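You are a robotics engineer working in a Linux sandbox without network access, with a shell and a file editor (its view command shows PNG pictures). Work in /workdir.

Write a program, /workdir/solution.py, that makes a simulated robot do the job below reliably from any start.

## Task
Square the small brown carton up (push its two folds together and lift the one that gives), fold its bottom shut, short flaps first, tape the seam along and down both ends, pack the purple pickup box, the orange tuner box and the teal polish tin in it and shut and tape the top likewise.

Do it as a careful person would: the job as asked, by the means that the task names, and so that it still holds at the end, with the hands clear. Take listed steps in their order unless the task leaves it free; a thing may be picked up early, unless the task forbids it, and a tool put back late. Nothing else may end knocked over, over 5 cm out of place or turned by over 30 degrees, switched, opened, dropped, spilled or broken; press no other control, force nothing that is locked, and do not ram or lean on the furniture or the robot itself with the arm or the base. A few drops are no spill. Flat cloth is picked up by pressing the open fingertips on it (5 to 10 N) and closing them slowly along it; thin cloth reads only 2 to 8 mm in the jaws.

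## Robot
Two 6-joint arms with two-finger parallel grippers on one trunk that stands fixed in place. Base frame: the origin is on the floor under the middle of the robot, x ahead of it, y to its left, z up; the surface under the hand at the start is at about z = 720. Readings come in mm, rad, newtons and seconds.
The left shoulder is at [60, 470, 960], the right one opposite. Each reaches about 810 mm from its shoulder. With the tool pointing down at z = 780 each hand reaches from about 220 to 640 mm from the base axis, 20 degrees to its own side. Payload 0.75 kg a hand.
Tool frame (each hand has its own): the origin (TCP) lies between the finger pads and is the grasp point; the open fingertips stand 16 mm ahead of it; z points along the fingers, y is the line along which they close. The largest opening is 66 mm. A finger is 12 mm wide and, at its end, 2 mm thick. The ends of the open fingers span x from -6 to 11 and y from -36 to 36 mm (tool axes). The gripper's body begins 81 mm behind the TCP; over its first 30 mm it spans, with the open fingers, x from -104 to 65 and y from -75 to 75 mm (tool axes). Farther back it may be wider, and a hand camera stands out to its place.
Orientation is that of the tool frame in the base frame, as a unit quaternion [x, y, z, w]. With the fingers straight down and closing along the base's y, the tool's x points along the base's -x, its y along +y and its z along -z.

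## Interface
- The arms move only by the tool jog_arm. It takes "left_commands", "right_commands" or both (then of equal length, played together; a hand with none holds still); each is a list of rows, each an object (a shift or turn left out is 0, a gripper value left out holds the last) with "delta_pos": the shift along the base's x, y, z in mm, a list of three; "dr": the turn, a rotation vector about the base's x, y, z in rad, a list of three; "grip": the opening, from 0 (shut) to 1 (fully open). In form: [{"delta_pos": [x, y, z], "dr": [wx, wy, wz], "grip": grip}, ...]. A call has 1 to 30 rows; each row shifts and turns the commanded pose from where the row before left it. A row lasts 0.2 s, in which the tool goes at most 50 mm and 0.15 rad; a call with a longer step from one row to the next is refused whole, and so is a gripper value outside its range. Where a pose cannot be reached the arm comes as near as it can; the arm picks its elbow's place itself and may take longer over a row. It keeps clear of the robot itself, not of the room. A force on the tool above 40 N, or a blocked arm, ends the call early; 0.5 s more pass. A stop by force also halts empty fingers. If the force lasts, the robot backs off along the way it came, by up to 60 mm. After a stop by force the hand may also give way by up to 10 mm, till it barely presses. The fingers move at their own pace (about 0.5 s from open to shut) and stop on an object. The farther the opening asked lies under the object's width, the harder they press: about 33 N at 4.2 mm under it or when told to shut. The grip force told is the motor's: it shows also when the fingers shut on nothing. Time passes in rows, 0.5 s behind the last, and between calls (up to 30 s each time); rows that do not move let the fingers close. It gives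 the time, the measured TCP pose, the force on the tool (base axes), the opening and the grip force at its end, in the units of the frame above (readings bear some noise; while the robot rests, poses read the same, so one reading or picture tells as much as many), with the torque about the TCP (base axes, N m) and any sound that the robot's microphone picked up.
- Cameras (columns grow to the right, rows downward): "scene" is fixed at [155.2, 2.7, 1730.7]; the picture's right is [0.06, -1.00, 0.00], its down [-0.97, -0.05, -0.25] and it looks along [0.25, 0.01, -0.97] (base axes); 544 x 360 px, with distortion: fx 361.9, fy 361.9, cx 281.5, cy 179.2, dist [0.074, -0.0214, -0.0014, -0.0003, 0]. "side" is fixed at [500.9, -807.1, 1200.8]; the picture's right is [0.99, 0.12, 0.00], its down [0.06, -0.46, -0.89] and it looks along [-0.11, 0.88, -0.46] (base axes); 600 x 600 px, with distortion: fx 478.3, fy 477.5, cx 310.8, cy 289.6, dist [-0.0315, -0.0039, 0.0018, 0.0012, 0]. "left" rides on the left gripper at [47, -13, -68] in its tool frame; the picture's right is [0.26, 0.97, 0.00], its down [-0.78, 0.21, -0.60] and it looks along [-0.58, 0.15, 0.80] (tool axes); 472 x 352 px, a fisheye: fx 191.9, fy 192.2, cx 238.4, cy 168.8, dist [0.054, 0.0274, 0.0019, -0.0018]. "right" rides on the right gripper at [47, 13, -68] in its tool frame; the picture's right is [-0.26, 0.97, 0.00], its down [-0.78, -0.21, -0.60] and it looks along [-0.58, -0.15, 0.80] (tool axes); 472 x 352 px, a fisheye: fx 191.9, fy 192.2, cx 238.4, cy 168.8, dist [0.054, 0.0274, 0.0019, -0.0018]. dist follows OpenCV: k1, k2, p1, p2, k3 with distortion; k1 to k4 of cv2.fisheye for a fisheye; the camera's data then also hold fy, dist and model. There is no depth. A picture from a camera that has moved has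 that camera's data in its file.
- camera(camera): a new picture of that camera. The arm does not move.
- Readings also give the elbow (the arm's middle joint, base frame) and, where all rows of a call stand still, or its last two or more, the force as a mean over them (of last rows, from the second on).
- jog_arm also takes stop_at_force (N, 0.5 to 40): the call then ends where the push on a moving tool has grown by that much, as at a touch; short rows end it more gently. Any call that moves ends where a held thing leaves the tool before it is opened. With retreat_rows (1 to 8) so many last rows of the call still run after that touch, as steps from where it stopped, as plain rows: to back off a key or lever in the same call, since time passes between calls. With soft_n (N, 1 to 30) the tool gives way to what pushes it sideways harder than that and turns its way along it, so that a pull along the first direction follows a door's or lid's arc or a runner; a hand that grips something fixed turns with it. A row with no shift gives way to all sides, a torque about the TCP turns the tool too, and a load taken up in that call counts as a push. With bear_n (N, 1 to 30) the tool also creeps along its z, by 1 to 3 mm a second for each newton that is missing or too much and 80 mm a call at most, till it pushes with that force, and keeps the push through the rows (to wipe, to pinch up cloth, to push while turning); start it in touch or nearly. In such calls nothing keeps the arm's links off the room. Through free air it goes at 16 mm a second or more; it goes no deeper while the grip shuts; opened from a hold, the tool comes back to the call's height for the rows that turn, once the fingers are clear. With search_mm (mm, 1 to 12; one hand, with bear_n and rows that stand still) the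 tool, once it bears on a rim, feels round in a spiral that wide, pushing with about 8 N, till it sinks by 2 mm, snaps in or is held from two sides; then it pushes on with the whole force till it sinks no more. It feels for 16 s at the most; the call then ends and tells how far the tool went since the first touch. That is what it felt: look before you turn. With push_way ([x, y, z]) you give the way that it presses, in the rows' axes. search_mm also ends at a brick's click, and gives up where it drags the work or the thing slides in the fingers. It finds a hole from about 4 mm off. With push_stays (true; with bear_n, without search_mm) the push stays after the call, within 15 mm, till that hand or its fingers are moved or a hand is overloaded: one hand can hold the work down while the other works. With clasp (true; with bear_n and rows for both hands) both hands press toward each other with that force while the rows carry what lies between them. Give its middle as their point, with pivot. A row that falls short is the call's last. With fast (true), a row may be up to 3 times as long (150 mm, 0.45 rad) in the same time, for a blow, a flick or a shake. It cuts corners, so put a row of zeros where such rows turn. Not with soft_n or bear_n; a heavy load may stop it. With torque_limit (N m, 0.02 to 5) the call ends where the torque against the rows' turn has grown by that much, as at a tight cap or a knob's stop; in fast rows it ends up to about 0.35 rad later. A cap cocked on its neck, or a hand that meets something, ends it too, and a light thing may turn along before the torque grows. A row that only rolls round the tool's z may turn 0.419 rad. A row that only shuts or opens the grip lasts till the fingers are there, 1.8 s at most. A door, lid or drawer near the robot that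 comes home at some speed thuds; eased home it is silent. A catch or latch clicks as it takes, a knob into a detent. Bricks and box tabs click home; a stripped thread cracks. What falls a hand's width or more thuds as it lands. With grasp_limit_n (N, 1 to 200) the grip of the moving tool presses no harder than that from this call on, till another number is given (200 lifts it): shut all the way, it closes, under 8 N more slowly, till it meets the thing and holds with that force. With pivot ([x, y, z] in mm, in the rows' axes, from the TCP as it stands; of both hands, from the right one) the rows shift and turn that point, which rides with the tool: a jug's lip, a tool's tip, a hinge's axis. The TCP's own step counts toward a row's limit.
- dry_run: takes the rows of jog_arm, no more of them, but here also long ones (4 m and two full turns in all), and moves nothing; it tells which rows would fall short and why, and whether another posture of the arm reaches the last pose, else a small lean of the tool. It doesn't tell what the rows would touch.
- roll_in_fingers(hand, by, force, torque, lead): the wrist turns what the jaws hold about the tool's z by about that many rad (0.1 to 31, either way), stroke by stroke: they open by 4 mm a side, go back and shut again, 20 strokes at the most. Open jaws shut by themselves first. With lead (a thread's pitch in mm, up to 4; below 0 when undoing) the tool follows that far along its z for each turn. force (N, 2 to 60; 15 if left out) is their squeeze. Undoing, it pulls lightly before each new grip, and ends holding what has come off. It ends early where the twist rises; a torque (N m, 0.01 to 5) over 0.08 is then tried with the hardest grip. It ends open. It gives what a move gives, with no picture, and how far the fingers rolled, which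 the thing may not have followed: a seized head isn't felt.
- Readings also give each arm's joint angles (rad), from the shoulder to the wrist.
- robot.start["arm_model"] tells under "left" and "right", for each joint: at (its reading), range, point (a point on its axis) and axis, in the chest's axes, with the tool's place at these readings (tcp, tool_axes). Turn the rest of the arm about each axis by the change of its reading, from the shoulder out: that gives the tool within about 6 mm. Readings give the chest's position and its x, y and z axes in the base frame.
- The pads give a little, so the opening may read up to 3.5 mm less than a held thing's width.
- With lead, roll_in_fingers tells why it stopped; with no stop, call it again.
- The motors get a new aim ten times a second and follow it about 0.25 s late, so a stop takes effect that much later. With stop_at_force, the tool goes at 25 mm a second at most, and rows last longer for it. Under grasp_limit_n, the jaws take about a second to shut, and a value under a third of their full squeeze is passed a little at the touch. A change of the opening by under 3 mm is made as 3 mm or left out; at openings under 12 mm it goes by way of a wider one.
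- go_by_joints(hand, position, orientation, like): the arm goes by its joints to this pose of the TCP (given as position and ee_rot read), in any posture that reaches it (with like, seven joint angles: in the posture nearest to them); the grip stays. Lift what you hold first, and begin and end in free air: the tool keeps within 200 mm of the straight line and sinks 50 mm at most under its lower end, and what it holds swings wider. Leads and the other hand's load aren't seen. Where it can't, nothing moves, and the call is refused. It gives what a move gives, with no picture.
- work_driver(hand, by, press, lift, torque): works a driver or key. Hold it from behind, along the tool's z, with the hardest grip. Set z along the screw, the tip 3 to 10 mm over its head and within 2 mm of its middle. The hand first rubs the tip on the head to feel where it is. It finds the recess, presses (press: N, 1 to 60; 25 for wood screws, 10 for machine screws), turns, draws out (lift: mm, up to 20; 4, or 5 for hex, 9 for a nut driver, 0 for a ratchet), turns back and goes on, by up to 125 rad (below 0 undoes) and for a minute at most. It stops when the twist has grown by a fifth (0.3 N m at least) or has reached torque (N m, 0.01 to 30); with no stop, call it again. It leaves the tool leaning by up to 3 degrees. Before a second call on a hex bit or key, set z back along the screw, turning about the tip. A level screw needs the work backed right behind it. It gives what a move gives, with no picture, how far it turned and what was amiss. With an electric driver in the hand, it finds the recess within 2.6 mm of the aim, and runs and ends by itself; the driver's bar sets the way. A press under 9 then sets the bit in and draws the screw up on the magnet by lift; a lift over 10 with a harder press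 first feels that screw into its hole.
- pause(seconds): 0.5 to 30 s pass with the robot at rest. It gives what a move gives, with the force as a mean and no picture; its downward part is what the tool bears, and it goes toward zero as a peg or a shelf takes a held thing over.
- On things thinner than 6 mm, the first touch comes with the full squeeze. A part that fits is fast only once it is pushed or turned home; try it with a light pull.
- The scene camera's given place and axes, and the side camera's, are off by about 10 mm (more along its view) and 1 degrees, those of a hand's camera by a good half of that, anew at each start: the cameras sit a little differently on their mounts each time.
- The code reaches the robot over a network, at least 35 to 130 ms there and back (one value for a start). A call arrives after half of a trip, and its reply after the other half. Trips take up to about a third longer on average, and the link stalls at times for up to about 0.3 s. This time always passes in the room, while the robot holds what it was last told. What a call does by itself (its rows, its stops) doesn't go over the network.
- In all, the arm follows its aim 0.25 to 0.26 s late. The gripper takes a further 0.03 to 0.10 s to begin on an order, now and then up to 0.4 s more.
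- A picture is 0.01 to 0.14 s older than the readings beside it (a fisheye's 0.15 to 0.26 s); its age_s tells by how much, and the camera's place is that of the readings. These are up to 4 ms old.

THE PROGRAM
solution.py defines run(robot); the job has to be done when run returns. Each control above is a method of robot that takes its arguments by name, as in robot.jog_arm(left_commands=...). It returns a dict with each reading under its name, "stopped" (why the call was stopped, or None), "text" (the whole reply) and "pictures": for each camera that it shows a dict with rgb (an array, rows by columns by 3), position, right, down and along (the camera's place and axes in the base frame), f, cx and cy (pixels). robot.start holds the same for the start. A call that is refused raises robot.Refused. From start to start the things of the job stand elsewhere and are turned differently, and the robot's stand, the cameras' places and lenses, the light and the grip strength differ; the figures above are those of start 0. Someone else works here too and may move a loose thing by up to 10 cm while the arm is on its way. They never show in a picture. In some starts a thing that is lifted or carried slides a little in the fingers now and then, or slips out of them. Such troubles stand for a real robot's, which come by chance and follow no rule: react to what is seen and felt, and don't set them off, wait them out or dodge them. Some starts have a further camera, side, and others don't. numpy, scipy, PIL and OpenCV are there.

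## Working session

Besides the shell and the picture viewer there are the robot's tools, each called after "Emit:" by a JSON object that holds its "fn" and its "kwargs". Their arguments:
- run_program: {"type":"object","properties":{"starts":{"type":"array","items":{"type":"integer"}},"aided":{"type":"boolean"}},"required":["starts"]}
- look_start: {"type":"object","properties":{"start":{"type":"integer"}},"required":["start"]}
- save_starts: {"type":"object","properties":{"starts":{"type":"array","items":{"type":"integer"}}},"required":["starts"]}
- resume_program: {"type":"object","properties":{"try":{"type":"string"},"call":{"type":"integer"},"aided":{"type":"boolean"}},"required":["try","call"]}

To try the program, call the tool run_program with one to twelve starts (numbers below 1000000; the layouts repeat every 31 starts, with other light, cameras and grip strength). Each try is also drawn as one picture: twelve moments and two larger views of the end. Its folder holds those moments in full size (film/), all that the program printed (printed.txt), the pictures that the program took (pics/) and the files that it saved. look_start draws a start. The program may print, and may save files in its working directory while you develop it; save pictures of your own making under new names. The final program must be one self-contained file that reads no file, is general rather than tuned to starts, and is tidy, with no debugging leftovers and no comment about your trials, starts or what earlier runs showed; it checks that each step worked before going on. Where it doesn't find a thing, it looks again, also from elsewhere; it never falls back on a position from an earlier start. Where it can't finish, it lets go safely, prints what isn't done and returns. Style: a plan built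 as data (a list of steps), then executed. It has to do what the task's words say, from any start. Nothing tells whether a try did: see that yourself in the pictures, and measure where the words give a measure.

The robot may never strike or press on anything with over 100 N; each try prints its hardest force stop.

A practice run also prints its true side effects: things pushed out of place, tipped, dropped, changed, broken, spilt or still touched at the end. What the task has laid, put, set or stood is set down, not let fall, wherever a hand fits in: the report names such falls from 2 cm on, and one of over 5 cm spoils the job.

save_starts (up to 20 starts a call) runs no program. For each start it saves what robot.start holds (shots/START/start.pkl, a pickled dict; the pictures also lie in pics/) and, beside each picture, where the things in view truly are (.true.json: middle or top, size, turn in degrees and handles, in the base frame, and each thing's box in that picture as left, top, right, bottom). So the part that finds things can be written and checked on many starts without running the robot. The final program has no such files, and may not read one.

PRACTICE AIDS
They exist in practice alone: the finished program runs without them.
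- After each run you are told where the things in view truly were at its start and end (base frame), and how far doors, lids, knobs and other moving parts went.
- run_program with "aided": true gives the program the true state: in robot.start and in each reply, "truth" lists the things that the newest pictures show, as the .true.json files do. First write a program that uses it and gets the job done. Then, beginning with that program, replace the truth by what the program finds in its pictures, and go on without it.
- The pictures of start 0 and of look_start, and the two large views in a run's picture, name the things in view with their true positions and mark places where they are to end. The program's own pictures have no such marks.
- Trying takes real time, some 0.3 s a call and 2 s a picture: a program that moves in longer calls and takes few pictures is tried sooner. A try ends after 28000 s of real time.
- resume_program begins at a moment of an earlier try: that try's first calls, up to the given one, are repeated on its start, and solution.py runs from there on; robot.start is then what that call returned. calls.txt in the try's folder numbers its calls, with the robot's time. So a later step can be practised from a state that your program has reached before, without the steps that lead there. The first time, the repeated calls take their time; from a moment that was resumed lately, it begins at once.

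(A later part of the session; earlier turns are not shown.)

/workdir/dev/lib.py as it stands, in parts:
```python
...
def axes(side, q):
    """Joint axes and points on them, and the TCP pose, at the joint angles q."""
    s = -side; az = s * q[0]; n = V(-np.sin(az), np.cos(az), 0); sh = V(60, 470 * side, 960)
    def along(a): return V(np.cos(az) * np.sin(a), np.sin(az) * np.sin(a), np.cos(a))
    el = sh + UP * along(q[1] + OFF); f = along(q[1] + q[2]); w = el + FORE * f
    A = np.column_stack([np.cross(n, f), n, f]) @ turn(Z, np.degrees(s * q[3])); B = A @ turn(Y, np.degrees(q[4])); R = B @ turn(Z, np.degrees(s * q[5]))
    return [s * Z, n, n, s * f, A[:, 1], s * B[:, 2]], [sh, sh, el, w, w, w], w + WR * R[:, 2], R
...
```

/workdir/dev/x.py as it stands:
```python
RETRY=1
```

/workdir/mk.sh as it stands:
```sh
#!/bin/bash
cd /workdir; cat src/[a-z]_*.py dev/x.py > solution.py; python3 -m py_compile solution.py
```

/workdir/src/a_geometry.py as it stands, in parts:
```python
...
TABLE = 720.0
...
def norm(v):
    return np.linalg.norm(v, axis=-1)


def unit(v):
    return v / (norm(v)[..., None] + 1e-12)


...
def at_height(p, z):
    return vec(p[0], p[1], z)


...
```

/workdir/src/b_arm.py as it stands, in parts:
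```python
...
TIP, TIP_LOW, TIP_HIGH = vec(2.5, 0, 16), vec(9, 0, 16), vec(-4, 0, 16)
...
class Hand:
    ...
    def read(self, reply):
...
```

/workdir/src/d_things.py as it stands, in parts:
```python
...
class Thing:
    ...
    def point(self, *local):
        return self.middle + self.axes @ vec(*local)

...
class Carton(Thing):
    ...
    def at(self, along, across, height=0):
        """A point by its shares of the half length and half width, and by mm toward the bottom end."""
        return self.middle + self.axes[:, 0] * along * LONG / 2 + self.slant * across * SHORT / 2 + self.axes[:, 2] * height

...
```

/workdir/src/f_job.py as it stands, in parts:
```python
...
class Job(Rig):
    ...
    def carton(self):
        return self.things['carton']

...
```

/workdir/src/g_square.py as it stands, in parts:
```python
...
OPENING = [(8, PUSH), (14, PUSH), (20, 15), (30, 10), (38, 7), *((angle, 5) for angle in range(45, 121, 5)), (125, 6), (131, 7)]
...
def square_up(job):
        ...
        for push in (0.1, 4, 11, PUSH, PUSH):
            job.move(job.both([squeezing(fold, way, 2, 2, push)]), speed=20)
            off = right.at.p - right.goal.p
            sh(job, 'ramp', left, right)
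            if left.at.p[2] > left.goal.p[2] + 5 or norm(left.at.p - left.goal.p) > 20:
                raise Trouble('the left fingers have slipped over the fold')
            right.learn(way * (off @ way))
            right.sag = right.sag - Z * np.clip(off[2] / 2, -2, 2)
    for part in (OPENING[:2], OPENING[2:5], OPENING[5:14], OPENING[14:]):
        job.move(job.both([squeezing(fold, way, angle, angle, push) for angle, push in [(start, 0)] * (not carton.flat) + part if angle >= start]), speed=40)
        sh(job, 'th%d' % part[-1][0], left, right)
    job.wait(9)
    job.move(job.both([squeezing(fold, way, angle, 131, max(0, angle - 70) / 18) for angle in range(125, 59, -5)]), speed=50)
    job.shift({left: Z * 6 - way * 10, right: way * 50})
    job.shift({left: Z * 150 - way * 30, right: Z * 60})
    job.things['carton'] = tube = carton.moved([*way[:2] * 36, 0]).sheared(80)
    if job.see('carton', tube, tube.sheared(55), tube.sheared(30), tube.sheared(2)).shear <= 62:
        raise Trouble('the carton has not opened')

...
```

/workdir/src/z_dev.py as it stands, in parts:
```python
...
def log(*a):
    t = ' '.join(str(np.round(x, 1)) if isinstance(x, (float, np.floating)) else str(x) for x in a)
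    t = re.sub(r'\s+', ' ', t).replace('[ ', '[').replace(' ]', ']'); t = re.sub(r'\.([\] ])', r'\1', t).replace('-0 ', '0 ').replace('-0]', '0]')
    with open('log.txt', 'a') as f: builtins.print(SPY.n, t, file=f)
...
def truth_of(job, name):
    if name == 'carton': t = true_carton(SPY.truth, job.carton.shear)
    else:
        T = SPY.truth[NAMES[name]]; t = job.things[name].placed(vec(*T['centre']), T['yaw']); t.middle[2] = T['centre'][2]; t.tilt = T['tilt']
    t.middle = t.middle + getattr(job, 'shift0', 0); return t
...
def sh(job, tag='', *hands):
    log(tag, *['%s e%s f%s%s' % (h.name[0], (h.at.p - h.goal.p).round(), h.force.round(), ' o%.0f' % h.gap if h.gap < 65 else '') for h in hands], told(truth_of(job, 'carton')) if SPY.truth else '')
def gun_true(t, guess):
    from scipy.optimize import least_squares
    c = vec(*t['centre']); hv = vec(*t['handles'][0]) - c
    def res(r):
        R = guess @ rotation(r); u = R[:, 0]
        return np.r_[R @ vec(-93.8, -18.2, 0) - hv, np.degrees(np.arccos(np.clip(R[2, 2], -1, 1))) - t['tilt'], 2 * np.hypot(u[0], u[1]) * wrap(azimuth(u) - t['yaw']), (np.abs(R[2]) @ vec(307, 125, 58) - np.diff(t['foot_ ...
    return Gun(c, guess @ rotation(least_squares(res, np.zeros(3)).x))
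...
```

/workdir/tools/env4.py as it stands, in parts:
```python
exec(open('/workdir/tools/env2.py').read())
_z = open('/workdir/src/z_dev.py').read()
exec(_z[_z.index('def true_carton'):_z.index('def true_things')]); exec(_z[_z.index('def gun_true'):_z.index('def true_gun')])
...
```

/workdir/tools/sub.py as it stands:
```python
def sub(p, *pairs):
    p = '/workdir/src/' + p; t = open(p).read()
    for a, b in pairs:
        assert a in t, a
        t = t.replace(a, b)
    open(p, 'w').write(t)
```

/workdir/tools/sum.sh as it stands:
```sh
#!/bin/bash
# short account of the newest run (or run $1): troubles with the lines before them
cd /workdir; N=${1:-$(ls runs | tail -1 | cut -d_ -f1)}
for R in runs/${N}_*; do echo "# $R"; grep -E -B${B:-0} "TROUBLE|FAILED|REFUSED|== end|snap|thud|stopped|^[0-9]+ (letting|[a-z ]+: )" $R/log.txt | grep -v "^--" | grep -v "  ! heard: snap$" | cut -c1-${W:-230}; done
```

Emit:
{"fn": "run_program", "kwargs": {"starts": [32,36,38,48,53,40], "aided": true}}

```text
start 32: the program ran to its end; ended at 716 s after 392 calls; force stops 0; side effects: none; picture: runs/076_start32/film.png
truly, at the start (base frame, mm): purple pickup box middle [311.0, 111.0, 749.0], turned -176.0 degrees; small brown carton inside top [408.0, -92.0, 794.0], turned -93.0 degrees; orange tuner box middle [309.0, 206.0, 751.0], turned 177.0 degrees; teal polish tin middle [307.0, 301.0, 754.0], turned -179.0 degrees; order board middle [309.0, 206.0, 724.0], turned -179.0 degrees; small brown carton left bottom flap middle [372.0, -55.0, 728.0], turned to 0.0 degrees (shut 90.0, open 0.0); small brown carton left wall middle [454.0, -60.0, 728.0], turned to 2.0 degrees (shut 90.0, open 0.0); small brown carton front bottom flap middle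 [366.0, -90.0, 722.0], turned to -0.0 degrees (shut 90.0, open 0.0); small brown carton back bottom flap middle [359.0, -230.0, 731.0], turned to 0.0 degrees (shut 90.0, open 0.0); small brown carton right bottom flap middle [361.0, -265.0, 724.0], turned to -0.0 degrees (shut 90.0, open 0.0); small brown carton back wall middle [445.0, -234.0, 731.0], turned to 178.0 degrees (shut 90.0, open 0.0); small brown carton left top flap middle [537.0, -64.0, 728.0], turned to 0.0 degrees (shut 90.0, open 0.0); small brown carton right wall middle [443.0, -270.0, 724.0], turned to 2.0 degrees (shut 90.0, open 0.0); small brown carton front top flap middle [539.0, -99.0, 722.0], turned to -0.0 degrees (shut 90.0, open 0.0); small brown carton back top flap middle [531.0, -239.0, 731.0], turned to 0.0 degrees (shut 90.0, open 0.0); small brown carton right top flap middle [525.0, -274.0, 724.0], turned to -0.0 degrees (shut 90.0, open 0.0)
truly, at the end (base frame, mm): small brown carton middle [322.0, -88.0, 722.0], turned 92.0 degrees; purple pickup box middle [311.0, 111.0, 749.0], turned -176.0 degrees; small brown carton inside top [366.0, -87.0, 793.0], turned 92.0 degrees; orange tuner box middle [309.0, 206.0, 751.0], turned 177.0 degrees; teal polish tin middle [307.0, 301.0, 754.0], turned -179.0 degrees; red tape gun middle [261.0, -439.0, 749.0], turned -68.0 degrees
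truly, parts that move: small brown carton left bottom flap turns from 90 (shut) to 0 (open) degrees: 0 at the start, -4.6 to 124.4 on the way, 86.5 at the end; small brown carton left wall turns from 90 (shut) to 0 (open) degrees: 2 at the start, 2 to 135 on the way, 89.7 at the end; small brown carton front bottom flap turns from 90 (shut) to 0 (open) degrees: -0 at the start, -0 to 90.3 on the way, 35.3 at the end; small brown carton back bottom flap turns from 90 (shut) to 0 (open) degrees: 0 at the start, -1.7 to 90.3 on the way, 50 at the end; small brown carton right bottom flap turns from 90 (shut) to 0 (open) degrees: -0 at the start, -5 to 121.9 on the way, 86.9 at the end; small brown carton back wall turns from 90 (shut) to 0 (open) degrees: 178 at the start, 45 to 178 on the way, 90.3 at the end; small brown carton left top flap turns from 90 (shut) to 0 (open) degrees: 0 at the start, -0.9 to 1.1 on the way, 1.1 at the end; small brown carton right wall turns from 90 (shut) to 0 (open) degrees: 2 at the start, 2 to 135 on the way, 89.7 at the end

start 36: the program ran to its end; ended at 379 s after 187 calls; force stops 0; side effects: none; picture: runs/076_start36/film.png
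truly, at the start (base frame, mm): small brown carton middle [304.0, -135.0, 722.0], turned -76.0 degrees; purple pickup box middle [299.0, 251.0, 749.0], turned 19.0 degrees; small brown carton inside top [261.0, -145.0, 793.0], turned -76.0 degrees; orange tuner box middle [326.0, 160.0, 751.0], turned 12.0 degrees; teal polish tin middle [353.0, 69.0, 754.0], turned 16.0 degrees; order board middle [326.0, 160.0, 724.0], turned 16.0 degrees; small brown carton left top flap middle [376.0, -81.0, 728.0], turned to 0.0 degrees (shut 90.0, open 0.0); small brown carton back top flap middle [421.0, -250.0, 731.0], turned to 0.0 degrees (shut 90.0, open 0.0); small brown carton back wall middle [337.0, -271.0, 731.0], turned to 178.0 degrees (shut 90.0, open 0.0); small brown carton left wall middle [296.0, -101.0, 728.0], turned to 2.0 degrees (shut 90.0, open 0.0); small brown carton right top flap middle [425.0, -285.0, 724.0], turned to -0.0 degrees (shut 90.0, open 0.0); small brown carton front top flap middle [388.0, -115.0, 722.0], turned to 0.0 degrees (shut 90.0, open 0.0); small brown carton right wall middle [345.0, -305.0, 724.0], turned to 2.0 degrees (shut 90.0, open 0.0); small brown carton back bottom flap middle [253.0, -291.0, 731.0], turned to 0.0 degrees (shut 90.0, open 0.0); small brown carton right bottom flap middle [265.0, -324.0, 724.0], turned to -0.0 degrees (shut 90.0, open 0.0); small brown carton front bottom flap middle [220.0, -155.0, 722.0], turned to 0.0 degrees (shut 90.0, open 0.0)
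truly, at the end (base frame, mm): small brown carton middle [492.0, -69.0, 722.0], turned -84.0 degrees; purple pickup box middle [299.0, 251.0, 749.0], turned 19.0 degrees; small brown carton inside top [448.0, -74.0, 793.0], turned -84.0 degrees; orange tuner box middle [326.0, 160.0, 751.0], turned 12.0 degrees; teal polish tin middle [353.0, 69.0, 754.0], turned 16.0 degrees; red tape gun middle [376.0, -459.0, 749.0], turned -19.0 degrees
truly, parts that move: small brown carton left top flap turns from 90 (shut) to 0 (open) degrees: 0 at the start, 0 to 0.1 on the way, 0.1 at the end; small brown carton back top flap turns from 90 (shut) to 0 (open) degrees: 0 at the start, 0 to 0.5 on the way, 0.4 at the end; small brown carton back wall turns from 90 (shut) to 0 (open) degrees: 178 at the start, 87.3 to 178 on the way, 171.3 at the end; small brown carton left wall turns from 90 (shut) to 0 (open) degrees: 2 at the start, 2 to 92.7 on the way, 8.7 at the end; small brown carton right top flap turns from 90 (shut) to 0 (open) degrees: -0 at the start, -0 to 0.2 on the way, -0 at the end; small brown carton front top flap turns from 90 (shut) to 0 (open) degrees: 0 at the start, 0 to 0.7 on the way, 0.1 at the end; small brown carton right wall turns from 90 (shut) to 0 (open) degrees: 2 at the start, 2 to 92.7 on the way, 8.7 at the end; small brown carton back bottom flap turns from 90 (shut) to 0 (open) degrees: 0 at the start, 0 to 0.1 on the way, 0.1 at the end

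start 38: the program ran to its end; ended at 362 s after 176 calls; force stops 0; side effects: none; picture: runs/076_start38/film.png
truly, at the start (base frame, mm): small brown carton middle [420.0, -43.0, 722.0], turned -68.0 degrees; purple pickup box middle [468.0, 285.0, 749.0], turned 61.0 degrees; small brown carton inside top [378.0, -60.0, 793.0], turned -68.0 degrees; orange tuner box middle [549.0, 235.0, 751.0], turned 54.0 degrees; teal polish tin middle [629.0, 185.0, 754.0], turned 58.0 degrees; small brown carton left bottom flap middle [330.0, -41.0, 728.0], turned to 0.0 degrees (shut 90.0, open 0.0); small brown carton front bottom flap middle [340.0, -75.0, 722.0], turned to 0.0 degrees (shut 90.0, open 0.0); order board middle [549.0, 235.0, 724.0], turned 58.0 degrees; small brown carton left wall middle [406.0, -10.0, 728.0], turned to 2.0 degrees (shut 90.0, open 0.0); small brown carton back bottom flap middle [392.0, -205.0, 731.0], turned to 0.0 degrees (shut 90.0, open 0.0); small brown carton back wall middle [472.0, -173.0, 731.0], turned to 178.0 degrees (shut 90.0, open 0.0); small brown carton right bottom flap middle [409.0, -236.0, 724.0], turned to -0.0 degrees (shut 90.0, open 0.0); small brown carton left top flap middle [483.0, 21.0, 728.0], turned to 0.0 degrees (shut 90.0, open 0.0); small brown carton front top flap middle [500.0, -10.0, 722.0], turned to 0.0 degrees (shut 90.0, open 0.0); small brown carton right wall middle [485.0, -205.0, 724.0], turned to 2.0 degrees (shut 90.0, open 0.0); small brown carton back top flap middle [552.0, -140.0, 731.0], turned to 0.0 degrees (shut 90.0, open 0.0)
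truly, at the end (base frame, mm): small brown carton middle [422.0, -32.0, 722.0], turned -83.0 degrees; purple pickup box middle [468.0, 285.0, 749.0], turned 61.0 degrees; small brown carton inside top [378.0, -37.0, 793.0], turned -83.0 degrees; orange tuner box middle [549.0, 235.0, 751.0], turned 54.0 degrees; teal polish tin middle [629.0, 185.0, 754.0], turned 58.0 degrees; red tape gun middle [389.0, -405.0, 749.0], turned -6.0 degrees
truly, parts that move: small brown carton left bottom flap turns from 90 (shut) to 0 (open) degrees: 0 at the start, 0 to 0.4 on the way, 0.2 at the end; small brown carton front bottom flap turns from 90 (shut) to 0 (open) degrees: 0 at the start, 0 to 0.7 on the way, 0.6 at the end; small brown carton left wall turns from 90 (shut) to 0 (open) degrees: 2 at the start, 2 to 78.1 on the way, 15.8 at the end; small brown carton back bottom flap turns from 90 (shut) to 0 (open) degrees: 0 at the start, 0 to 0 on the way, 0 at the end; small brown carton back wall turns from 90 (shut) to 0 (open) degrees: 178 at the start, 101.9 to 178 on the way, 164.2 at the end; small brown carton right bottom flap turns from 90 (shut) to 0 (open) degrees: -0 at the start, -0 to -0 on the way, -0 at the end; small brown carton left top flap turns from 90 (shut) to 0 (open) degrees: 0 at the start, 0 to 0 on the way, 0 at the end; small brown carton front top flap turns from 90 (shut) to 0 (open) degrees: 0 at the start, 0 to 0.6 on the way, 0.6 at the end

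start 48: the program ran to its end; ended at 163 s after 83 calls; force stops 0; side effects: none; picture: runs/076_start48/film.png
truly, at the start (base frame, mm): small brown carton middle [397.0, -205.0, 722.0], turned 129.0 degrees; purple pickup box middle [298.0, 126.0, 749.0], turned 118.0 degrees; small brown carton inside top [432.0, -177.0, 793.0], turned 129.0 degrees; orange tuner box middle [385.0, 166.0, 751.0], turned 111.0 degrees; teal polish tin middle [471.0, 205.0, 754.0], turned 115.0 degrees; order board middle [385.0, 166.0, 724.0], turned 115.0 degrees; small brown carton left wall middle [419.0, -232.0, 728.0], turned to 2.0 degrees (shut 90.0, open 0.0); small brown carton left top flap middle [356.0, -284.0, 728.0], turned to 0.0 degrees (shut 90.0, open 0.0); small brown carton right bottom flap middle [350.0, -17.0, 724.0], turned to -0.0 degrees (shut 90.0, open 0.0); small brown carton back bottom flap middle [375.0, -42.0, 731.0], turned to 0.0 degrees (shut 90.0, open 0.0); small brown carton left bottom flap middle [483.0, -180.0, 728.0], turned to 0.0 degrees (shut 90.0, open 0.0); small brown carton front top flap middle [330.0, -260.0, 722.0], turned to 0.0 degrees (shut 90.0, open 0.0); small brown carton front bottom flap middle [464.0, -150.0, 722.0], turned to 0.0 degrees (shut 90.0, open 0.0); red tape gun middle [375.0, -549.0, 749.0], turned 20.0 degrees; small brown carton right wall middle [286.0, -69.0, 724.0], turned to 2.0 degrees (shut 90.0, open 0.0); small brown carton back wall middle [308.0, -97.0, 731.0], turned to 178.0 degrees (shut 90.0, open 0.0)
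truly, at the end (base frame, mm): small brown carton middle [397.0, -205.0, 722.0], turned 129.0 degrees; purple pickup box middle [298.0, 126.0, 749.0], turned 118.0 degrees; small brown carton inside top [432.0, -177.0, 793.0], turned 129.0 degrees; orange tuner box middle [385.0, 166.0, 751.0], turned 111.0 degrees; teal polish tin middle [471.0, 205.0, 754.0], turned 115.0 degrees; red tape gun middle [375.0, -549.0, 749.0], turned 20.0 degrees
truly, parts that move: small brown carton left wall turns from 90 (shut) to 0 (open) degrees: 2 at the start, 2 to 2 on the way, 2 at the end; small brown carton left top flap turns from 90 (shut) to 0 (open) degrees: 0 at the start, 0 to 0 on the way, 0 at the end; small brown carton right bottom flap turns from 90 (shut) to 0 (open) degrees: -0 at the start, -0 to -0 on the way, -0 at the end; small brown carton back bottom flap turns from 90 (shut) to 0 (open) degrees: 0 at the start, 0 to 0 on the way, 0 at the end; small brown carton left bottom flap turns from 90 (shut) to 0 (open) degrees: 0 at the start, 0 to 0 on the way, 0 at the end; small brown carton front top flap turns from 90 (shut) to 0 (open) degrees: 0 at the start, 0 to 0 on the way, 0 at the end; small brown carton front bottom flap turns from 90 (shut) to 0 (open) degrees: 0 at the start, 0 to 0 on the way, 0 at the end; small brown carton right wall turns from 90 (shut) to 0 (open) degrees: 2 at the start, 2 to 2 on the way, 2 at the end

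start 53: the program ran to its end; ended at 334 s after 161 calls; force stops 0; side effects: none; picture: runs/076_start53/film.png
truly, at the start (base frame, mm): purple pickup box middle [604.0, 149.0, 749.0], turned -140.0 degrees; small brown carton inside top [425.0, -98.0, 793.0], turned -115.0 degrees; orange tuner box middle [547.0, 225.0, 751.0], turned -147.0 degrees; teal polish tin middle [489.0, 301.0, 754.0], turned -143.0 degrees; order board middle [547.0, 225.0, 724.0], turned -143.0 degrees; small brown carton back bottom flap middle [329.0, -208.0, 731.0], turned to 0.0 degrees (shut 90.0, open 0.0); small brown carton left bottom flap middle [406.0, -51.0, 728.0], turned to 0.0 degrees (shut 90.0, open 0.0); small brown carton right bottom flap middle [318.0, -242.0, 724.0], turned to -0.0 degrees (shut 90.0, open 0.0); small brown carton front bottom flap middle [387.0, -81.0, 722.0], turned to 0.0 degrees (shut 90.0, open 0.0); small brown carton back wall middle [407.0, -244.0, 731.0], turned to 178.0 degrees (shut 90.0, open 0.0); small brown carton right wall middle [392.0, -276.0, 724.0], turned to 2.0 degrees (shut 90.0, open 0.0); small brown carton left wall middle [480.0, -85.0, 728.0], turned to 2.0 degrees (shut 90.0, open 0.0); small brown carton back top flap middle [486.0, -280.0, 731.0], turned to 0.0 degrees (shut 90.0, open 0.0); small brown carton right top flap middle [467.0, -311.0, 724.0], turned to -0.0 degrees (shut 90.0, open 0.0); small brown carton front top flap middle [544.0, -153.0, 722.0], turned to 0.0 degrees (shut 90.0, open 0.0); small brown carton left top flap middle [555.0, -120.0, 728.0], turned to 0.0 degrees (shut 90.0, open 0.0)
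truly, at the end (base frame, mm): small brown carton middle [427.0, -88.0, 722.0], turned -88.0 degrees; purple pickup box middle [604.0, 149.0, 749.0], turned -140.0 degrees; small brown carton inside top [383.0, -89.0, 793.0], turned -88.0 degrees; orange tuner box middle [547.0, 225.0, 751.0], turned -147.0 degrees; teal polish tin middle [489.0, 301.0, 754.0], turned -143.0 degrees; red tape gun middle [464.0, -469.0, 749.0], turned 20.0 degrees
truly, parts that move: small brown carton back bottom flap turns from 90 (shut) to 0 (open) degrees: 0 at the start, 0 to 0.1 on the way, 0.1 at the end; small brown carton left bottom flap turns from 90 (shut) to 0 (open) degrees: 0 at the start, 0 to 0.4 on the way, 0.4 at the end; small brown carton right bottom flap turns from 90 (shut) to 0 (open) degrees: -0 at the start, -0.1 to -0 on the way, -0.1 at the end; small brown carton front bottom flap turns from 90 (shut) to 0 (open) degrees: 0 at the start, 0 to 0.1 on the way, 0 at the end; small brown carton back wall turns from 90 (shut) to 0 (open) degrees: 178 at the start, 95.1 to 178 on the way, 161.2 at the end; small brown carton right wall turns from 90 (shut) to 0 (open) degrees: 2 at the start, 2 to 84.9 on the way, 18.8 at the end; small brown carton left wall turns from 90 (shut) to 0 (open) degrees: 2 at the start, 2 to 84.9 on the way, 18.8 at the end; small brown carton back top flap turns from 90 (shut) to 0 (open) degrees: 0 at the start, 0 to 0.6 on the way, 0.5 at the end

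start 40: the program ran to its end; ended at 936 s after 502 calls; force stops 0; side effects: none; picture: runs/076_start40/film.png
truly, at the start (base frame, mm): small brown carton middle [366.0, -120.0, 722.0], turned -85.0 degrees; purple pickup box middle [492.0, 91.0, 749.0], turned -171.0 degrees; small brown carton inside top [321.0, -124.0, 793.0], turned -85.0 degrees; orange tuner box middle [482.0, 185.0, 751.0], turned -178.0 degrees; teal polish tin middle [473.0, 280.0, 754.0], turned -174.0 degrees; small brown carton back wall middle [377.0, -260.0, 731.0], turned to 178.0 degrees (shut 90.0, open 0.0); small brown carton back bottom flap middle [291.0, -267.0, 731.0], turned to 0.0 degrees (shut 90.0, open 0.0); small brown carton back top flap middle [463.0, -253.0, 731.0], turned to 0.0 degrees (shut 90.0, open 0.0); small brown carton left wall middle [363.0, -85.0, 728.0], turned to 2.0 degrees (shut 90.0, open 0.0); small brown carton front bottom flap middle [280.0, -127.0, 722.0], turned to 0.0 degrees (shut 90.0, open 0.0); small brown carton front top flap middle [452.0, -113.0, 722.0], turned to 0.0 degrees (shut 90.0, open 0.0); small brown carton left bottom flap middle [281.0, -92.0, 728.0], turned to 0.0 degrees (shut 90.0, open 0.0); small brown carton left top flap middle [445.0, -78.0, 728.0], turned to 0.0 degrees (shut 90.0, open 0.0); order board middle [482.0, 185.0, 724.0], turned -174.0 degrees; red tape gun middle [359.0, -492.0, 749.0], turned -5.0 degrees; carton leaflet middle [693.0, -260.0, 853.0], turned -103.0 degrees
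truly, at the end (base frame, mm): small brown carton middle [487.0, -11.0, 752.0], turned 121.0 degrees; purple pickup box middle [492.0, 91.0, 749.0], turned -171.0 degrees; orange tuner box middle [482.0, 185.0, 751.0], turned -178.0 degrees; teal polish tin middle [473.0, 280.0, 754.0], turned -174.0 degrees; red tape gun middle [374.0, -471.0, 749.0], turned 14.0 degrees
truly, parts that move: small brown carton back wall turns from 90 (shut) to 0 (open) degrees: 178 at the start, 45 to 178 on the way, 90.3 at the end; small brown carton back bottom flap turns from 90 (shut) to 0 (open) degrees: 0 at the start, -1.2 to 90.3 on the way, 23.2 at the end; small brown carton back top flap turns from 90 (shut) to 0 (open) degrees: 0 at the start, -2.7 to 15 on the way, 3.3 at the end; small brown carton left wall turns from 90 (shut) to 0 (open) degrees: 2 at the start, 2 to 135 on the way, 89.7 at the end; small brown carton front bottom flap turns from 90 (shut) to 0 (open) degrees: 0 at the start, 0 to 90.4 on the way, 20 at the end; small brown carton front top flap turns from 90 (shut) to 0 (open) degrees: 0 at the start, -1 to 3.8 on the way, 1.3 at the end; small brown carton left bottom flap turns from 90 (shut) to 0 (open) degrees: 0 at the start, -4.7 to 124.3 on the way, 81.8 at the end; small brown carton left top flap turns from 90 (shut) to 0 (open) degrees: 0 at the start, 0 to 0 on the way, -0 at the end
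```

```bash
cd /workdir; tools/sum.sh
```

```text
# runs/076_start32
331 tape the bottom: a pose was out of reach
331 TROUBLE [('tape', 1935), ('put_gun_back', 1830), ('move', 358), ('send', 353)] 
339 letting go: a pose was out of reach
343 letting go: a pose was out of reach
345 letting go: a pose was out of reach
346  ! heard: thud
348 tape the bottom: the carton is not where or as it should be
348 TROUBLE [('see', 1266)] 
371 tape the bottom: the carton is not where or as it should be
371 TROUBLE [('see', 1266)] 
380 tape the bottom: the carton is not where or as it should be
380 TROUBLE [('see', 1266)] 
387 FAILED Trouble('gave up') [] 
# runs/076_start36
128 square the carton up: the carton has not opened
128 TROUBLE [('square_up', 1492)] 
160 square the carton up: the carton is not where or as it should be
160 TROUBLE [('square_up', 1491), ('see', 1266)] 
168 square the carton up: the carton is not where or as it should be
168 TROUBLE [('see', 1266)] 
176 square the carton up: the carton is not where or as it should be
176 TROUBLE [('see', 1266)] 
182 FAILED Trouble('gave up') [] 
# runs/076_start38
116 square the carton up: the carton has not opened
116 TROUBLE [('square_up', 1492)] 
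149 square the carton up: the carton is not where or as it should be
149 TROUBLE [('square_up', 1491), ('see', 1266)] 
157 square the carton up: the carton is not where or as it should be
157 TROUBLE [('see', 1266)] 
165 square the carton up: the carton is not where or as it should be
165 TROUBLE [('see', 1266)] 
171 FAILED Trouble('gave up') [] 
# runs/076_start40
216  ! stopped in row 1 (left hand): the held thing left the tool; the commanded pose is now the measured one 
369 tape the bottom: the tape does not hold the seam and both ends
369 TROUBLE [('tape', 1939)] 
455  ! stopped in row 4 (right hand): the arm was blocked; the commanded pose is now the measured one 
455 tape the bottom: stopped in row 4 (right hand): the arm was blocked; the commanded pose is now the measured one
455 TROUBLE [('tape', 1934), ('tape_second_half', 1891), ('roll', 1871), ('move', 358)] 
480 tape the bottom: the carton is not where or as it should be
480 TROUBLE [('see', 1266)] 
490 tape the bottom: the carton is not where or as it should be
490 TROUBLE [('see', 1266)] 
497 FAILED Trouble('gave up') [] 
# runs/076_start48
48 square the carton up: the left hand has no room for its next move
48 TROUBLE [('square_up', 1462), ('lay_out', 1452), ('drag', 1414), ('reach', 1228)] 
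56 square the carton up: the left hand has no room for its next move
56 TROUBLE [('square_up', 1462), ('lay_out', 1452), ('drag', 1414), ('reach', 1228)] 
64 square the carton up: the left hand has no room for its next move
64 TROUBLE [('square_up', 1462), ('lay_out', 1452), ('drag', 1414), ('reach', 1228)] 
72 square the carton up: the left hand has no room for its next move
72 TROUBLE [('square_up', 1462), ('lay_out', 1452), ('drag', 1414), ('reach', 1228)] 
78 FAILED Trouble('gave up') [] 
# runs/076_start53
100 square the carton up: the carton has not opened
100 TROUBLE [('square_up', 1492)] 
133 square the carton up: the carton is not where or as it should be
133 TROUBLE [('square_up', 1491), ('see', 1266)] 
141 square the carton up: the carton is not where or as it should be
141 TROUBLE [('see', 1266)] 
150 square the carton up: the carton is not where or as it should be
150 TROUBLE [('see', 1266)] 
156 FAILED Trouble('gave up') [] 
```

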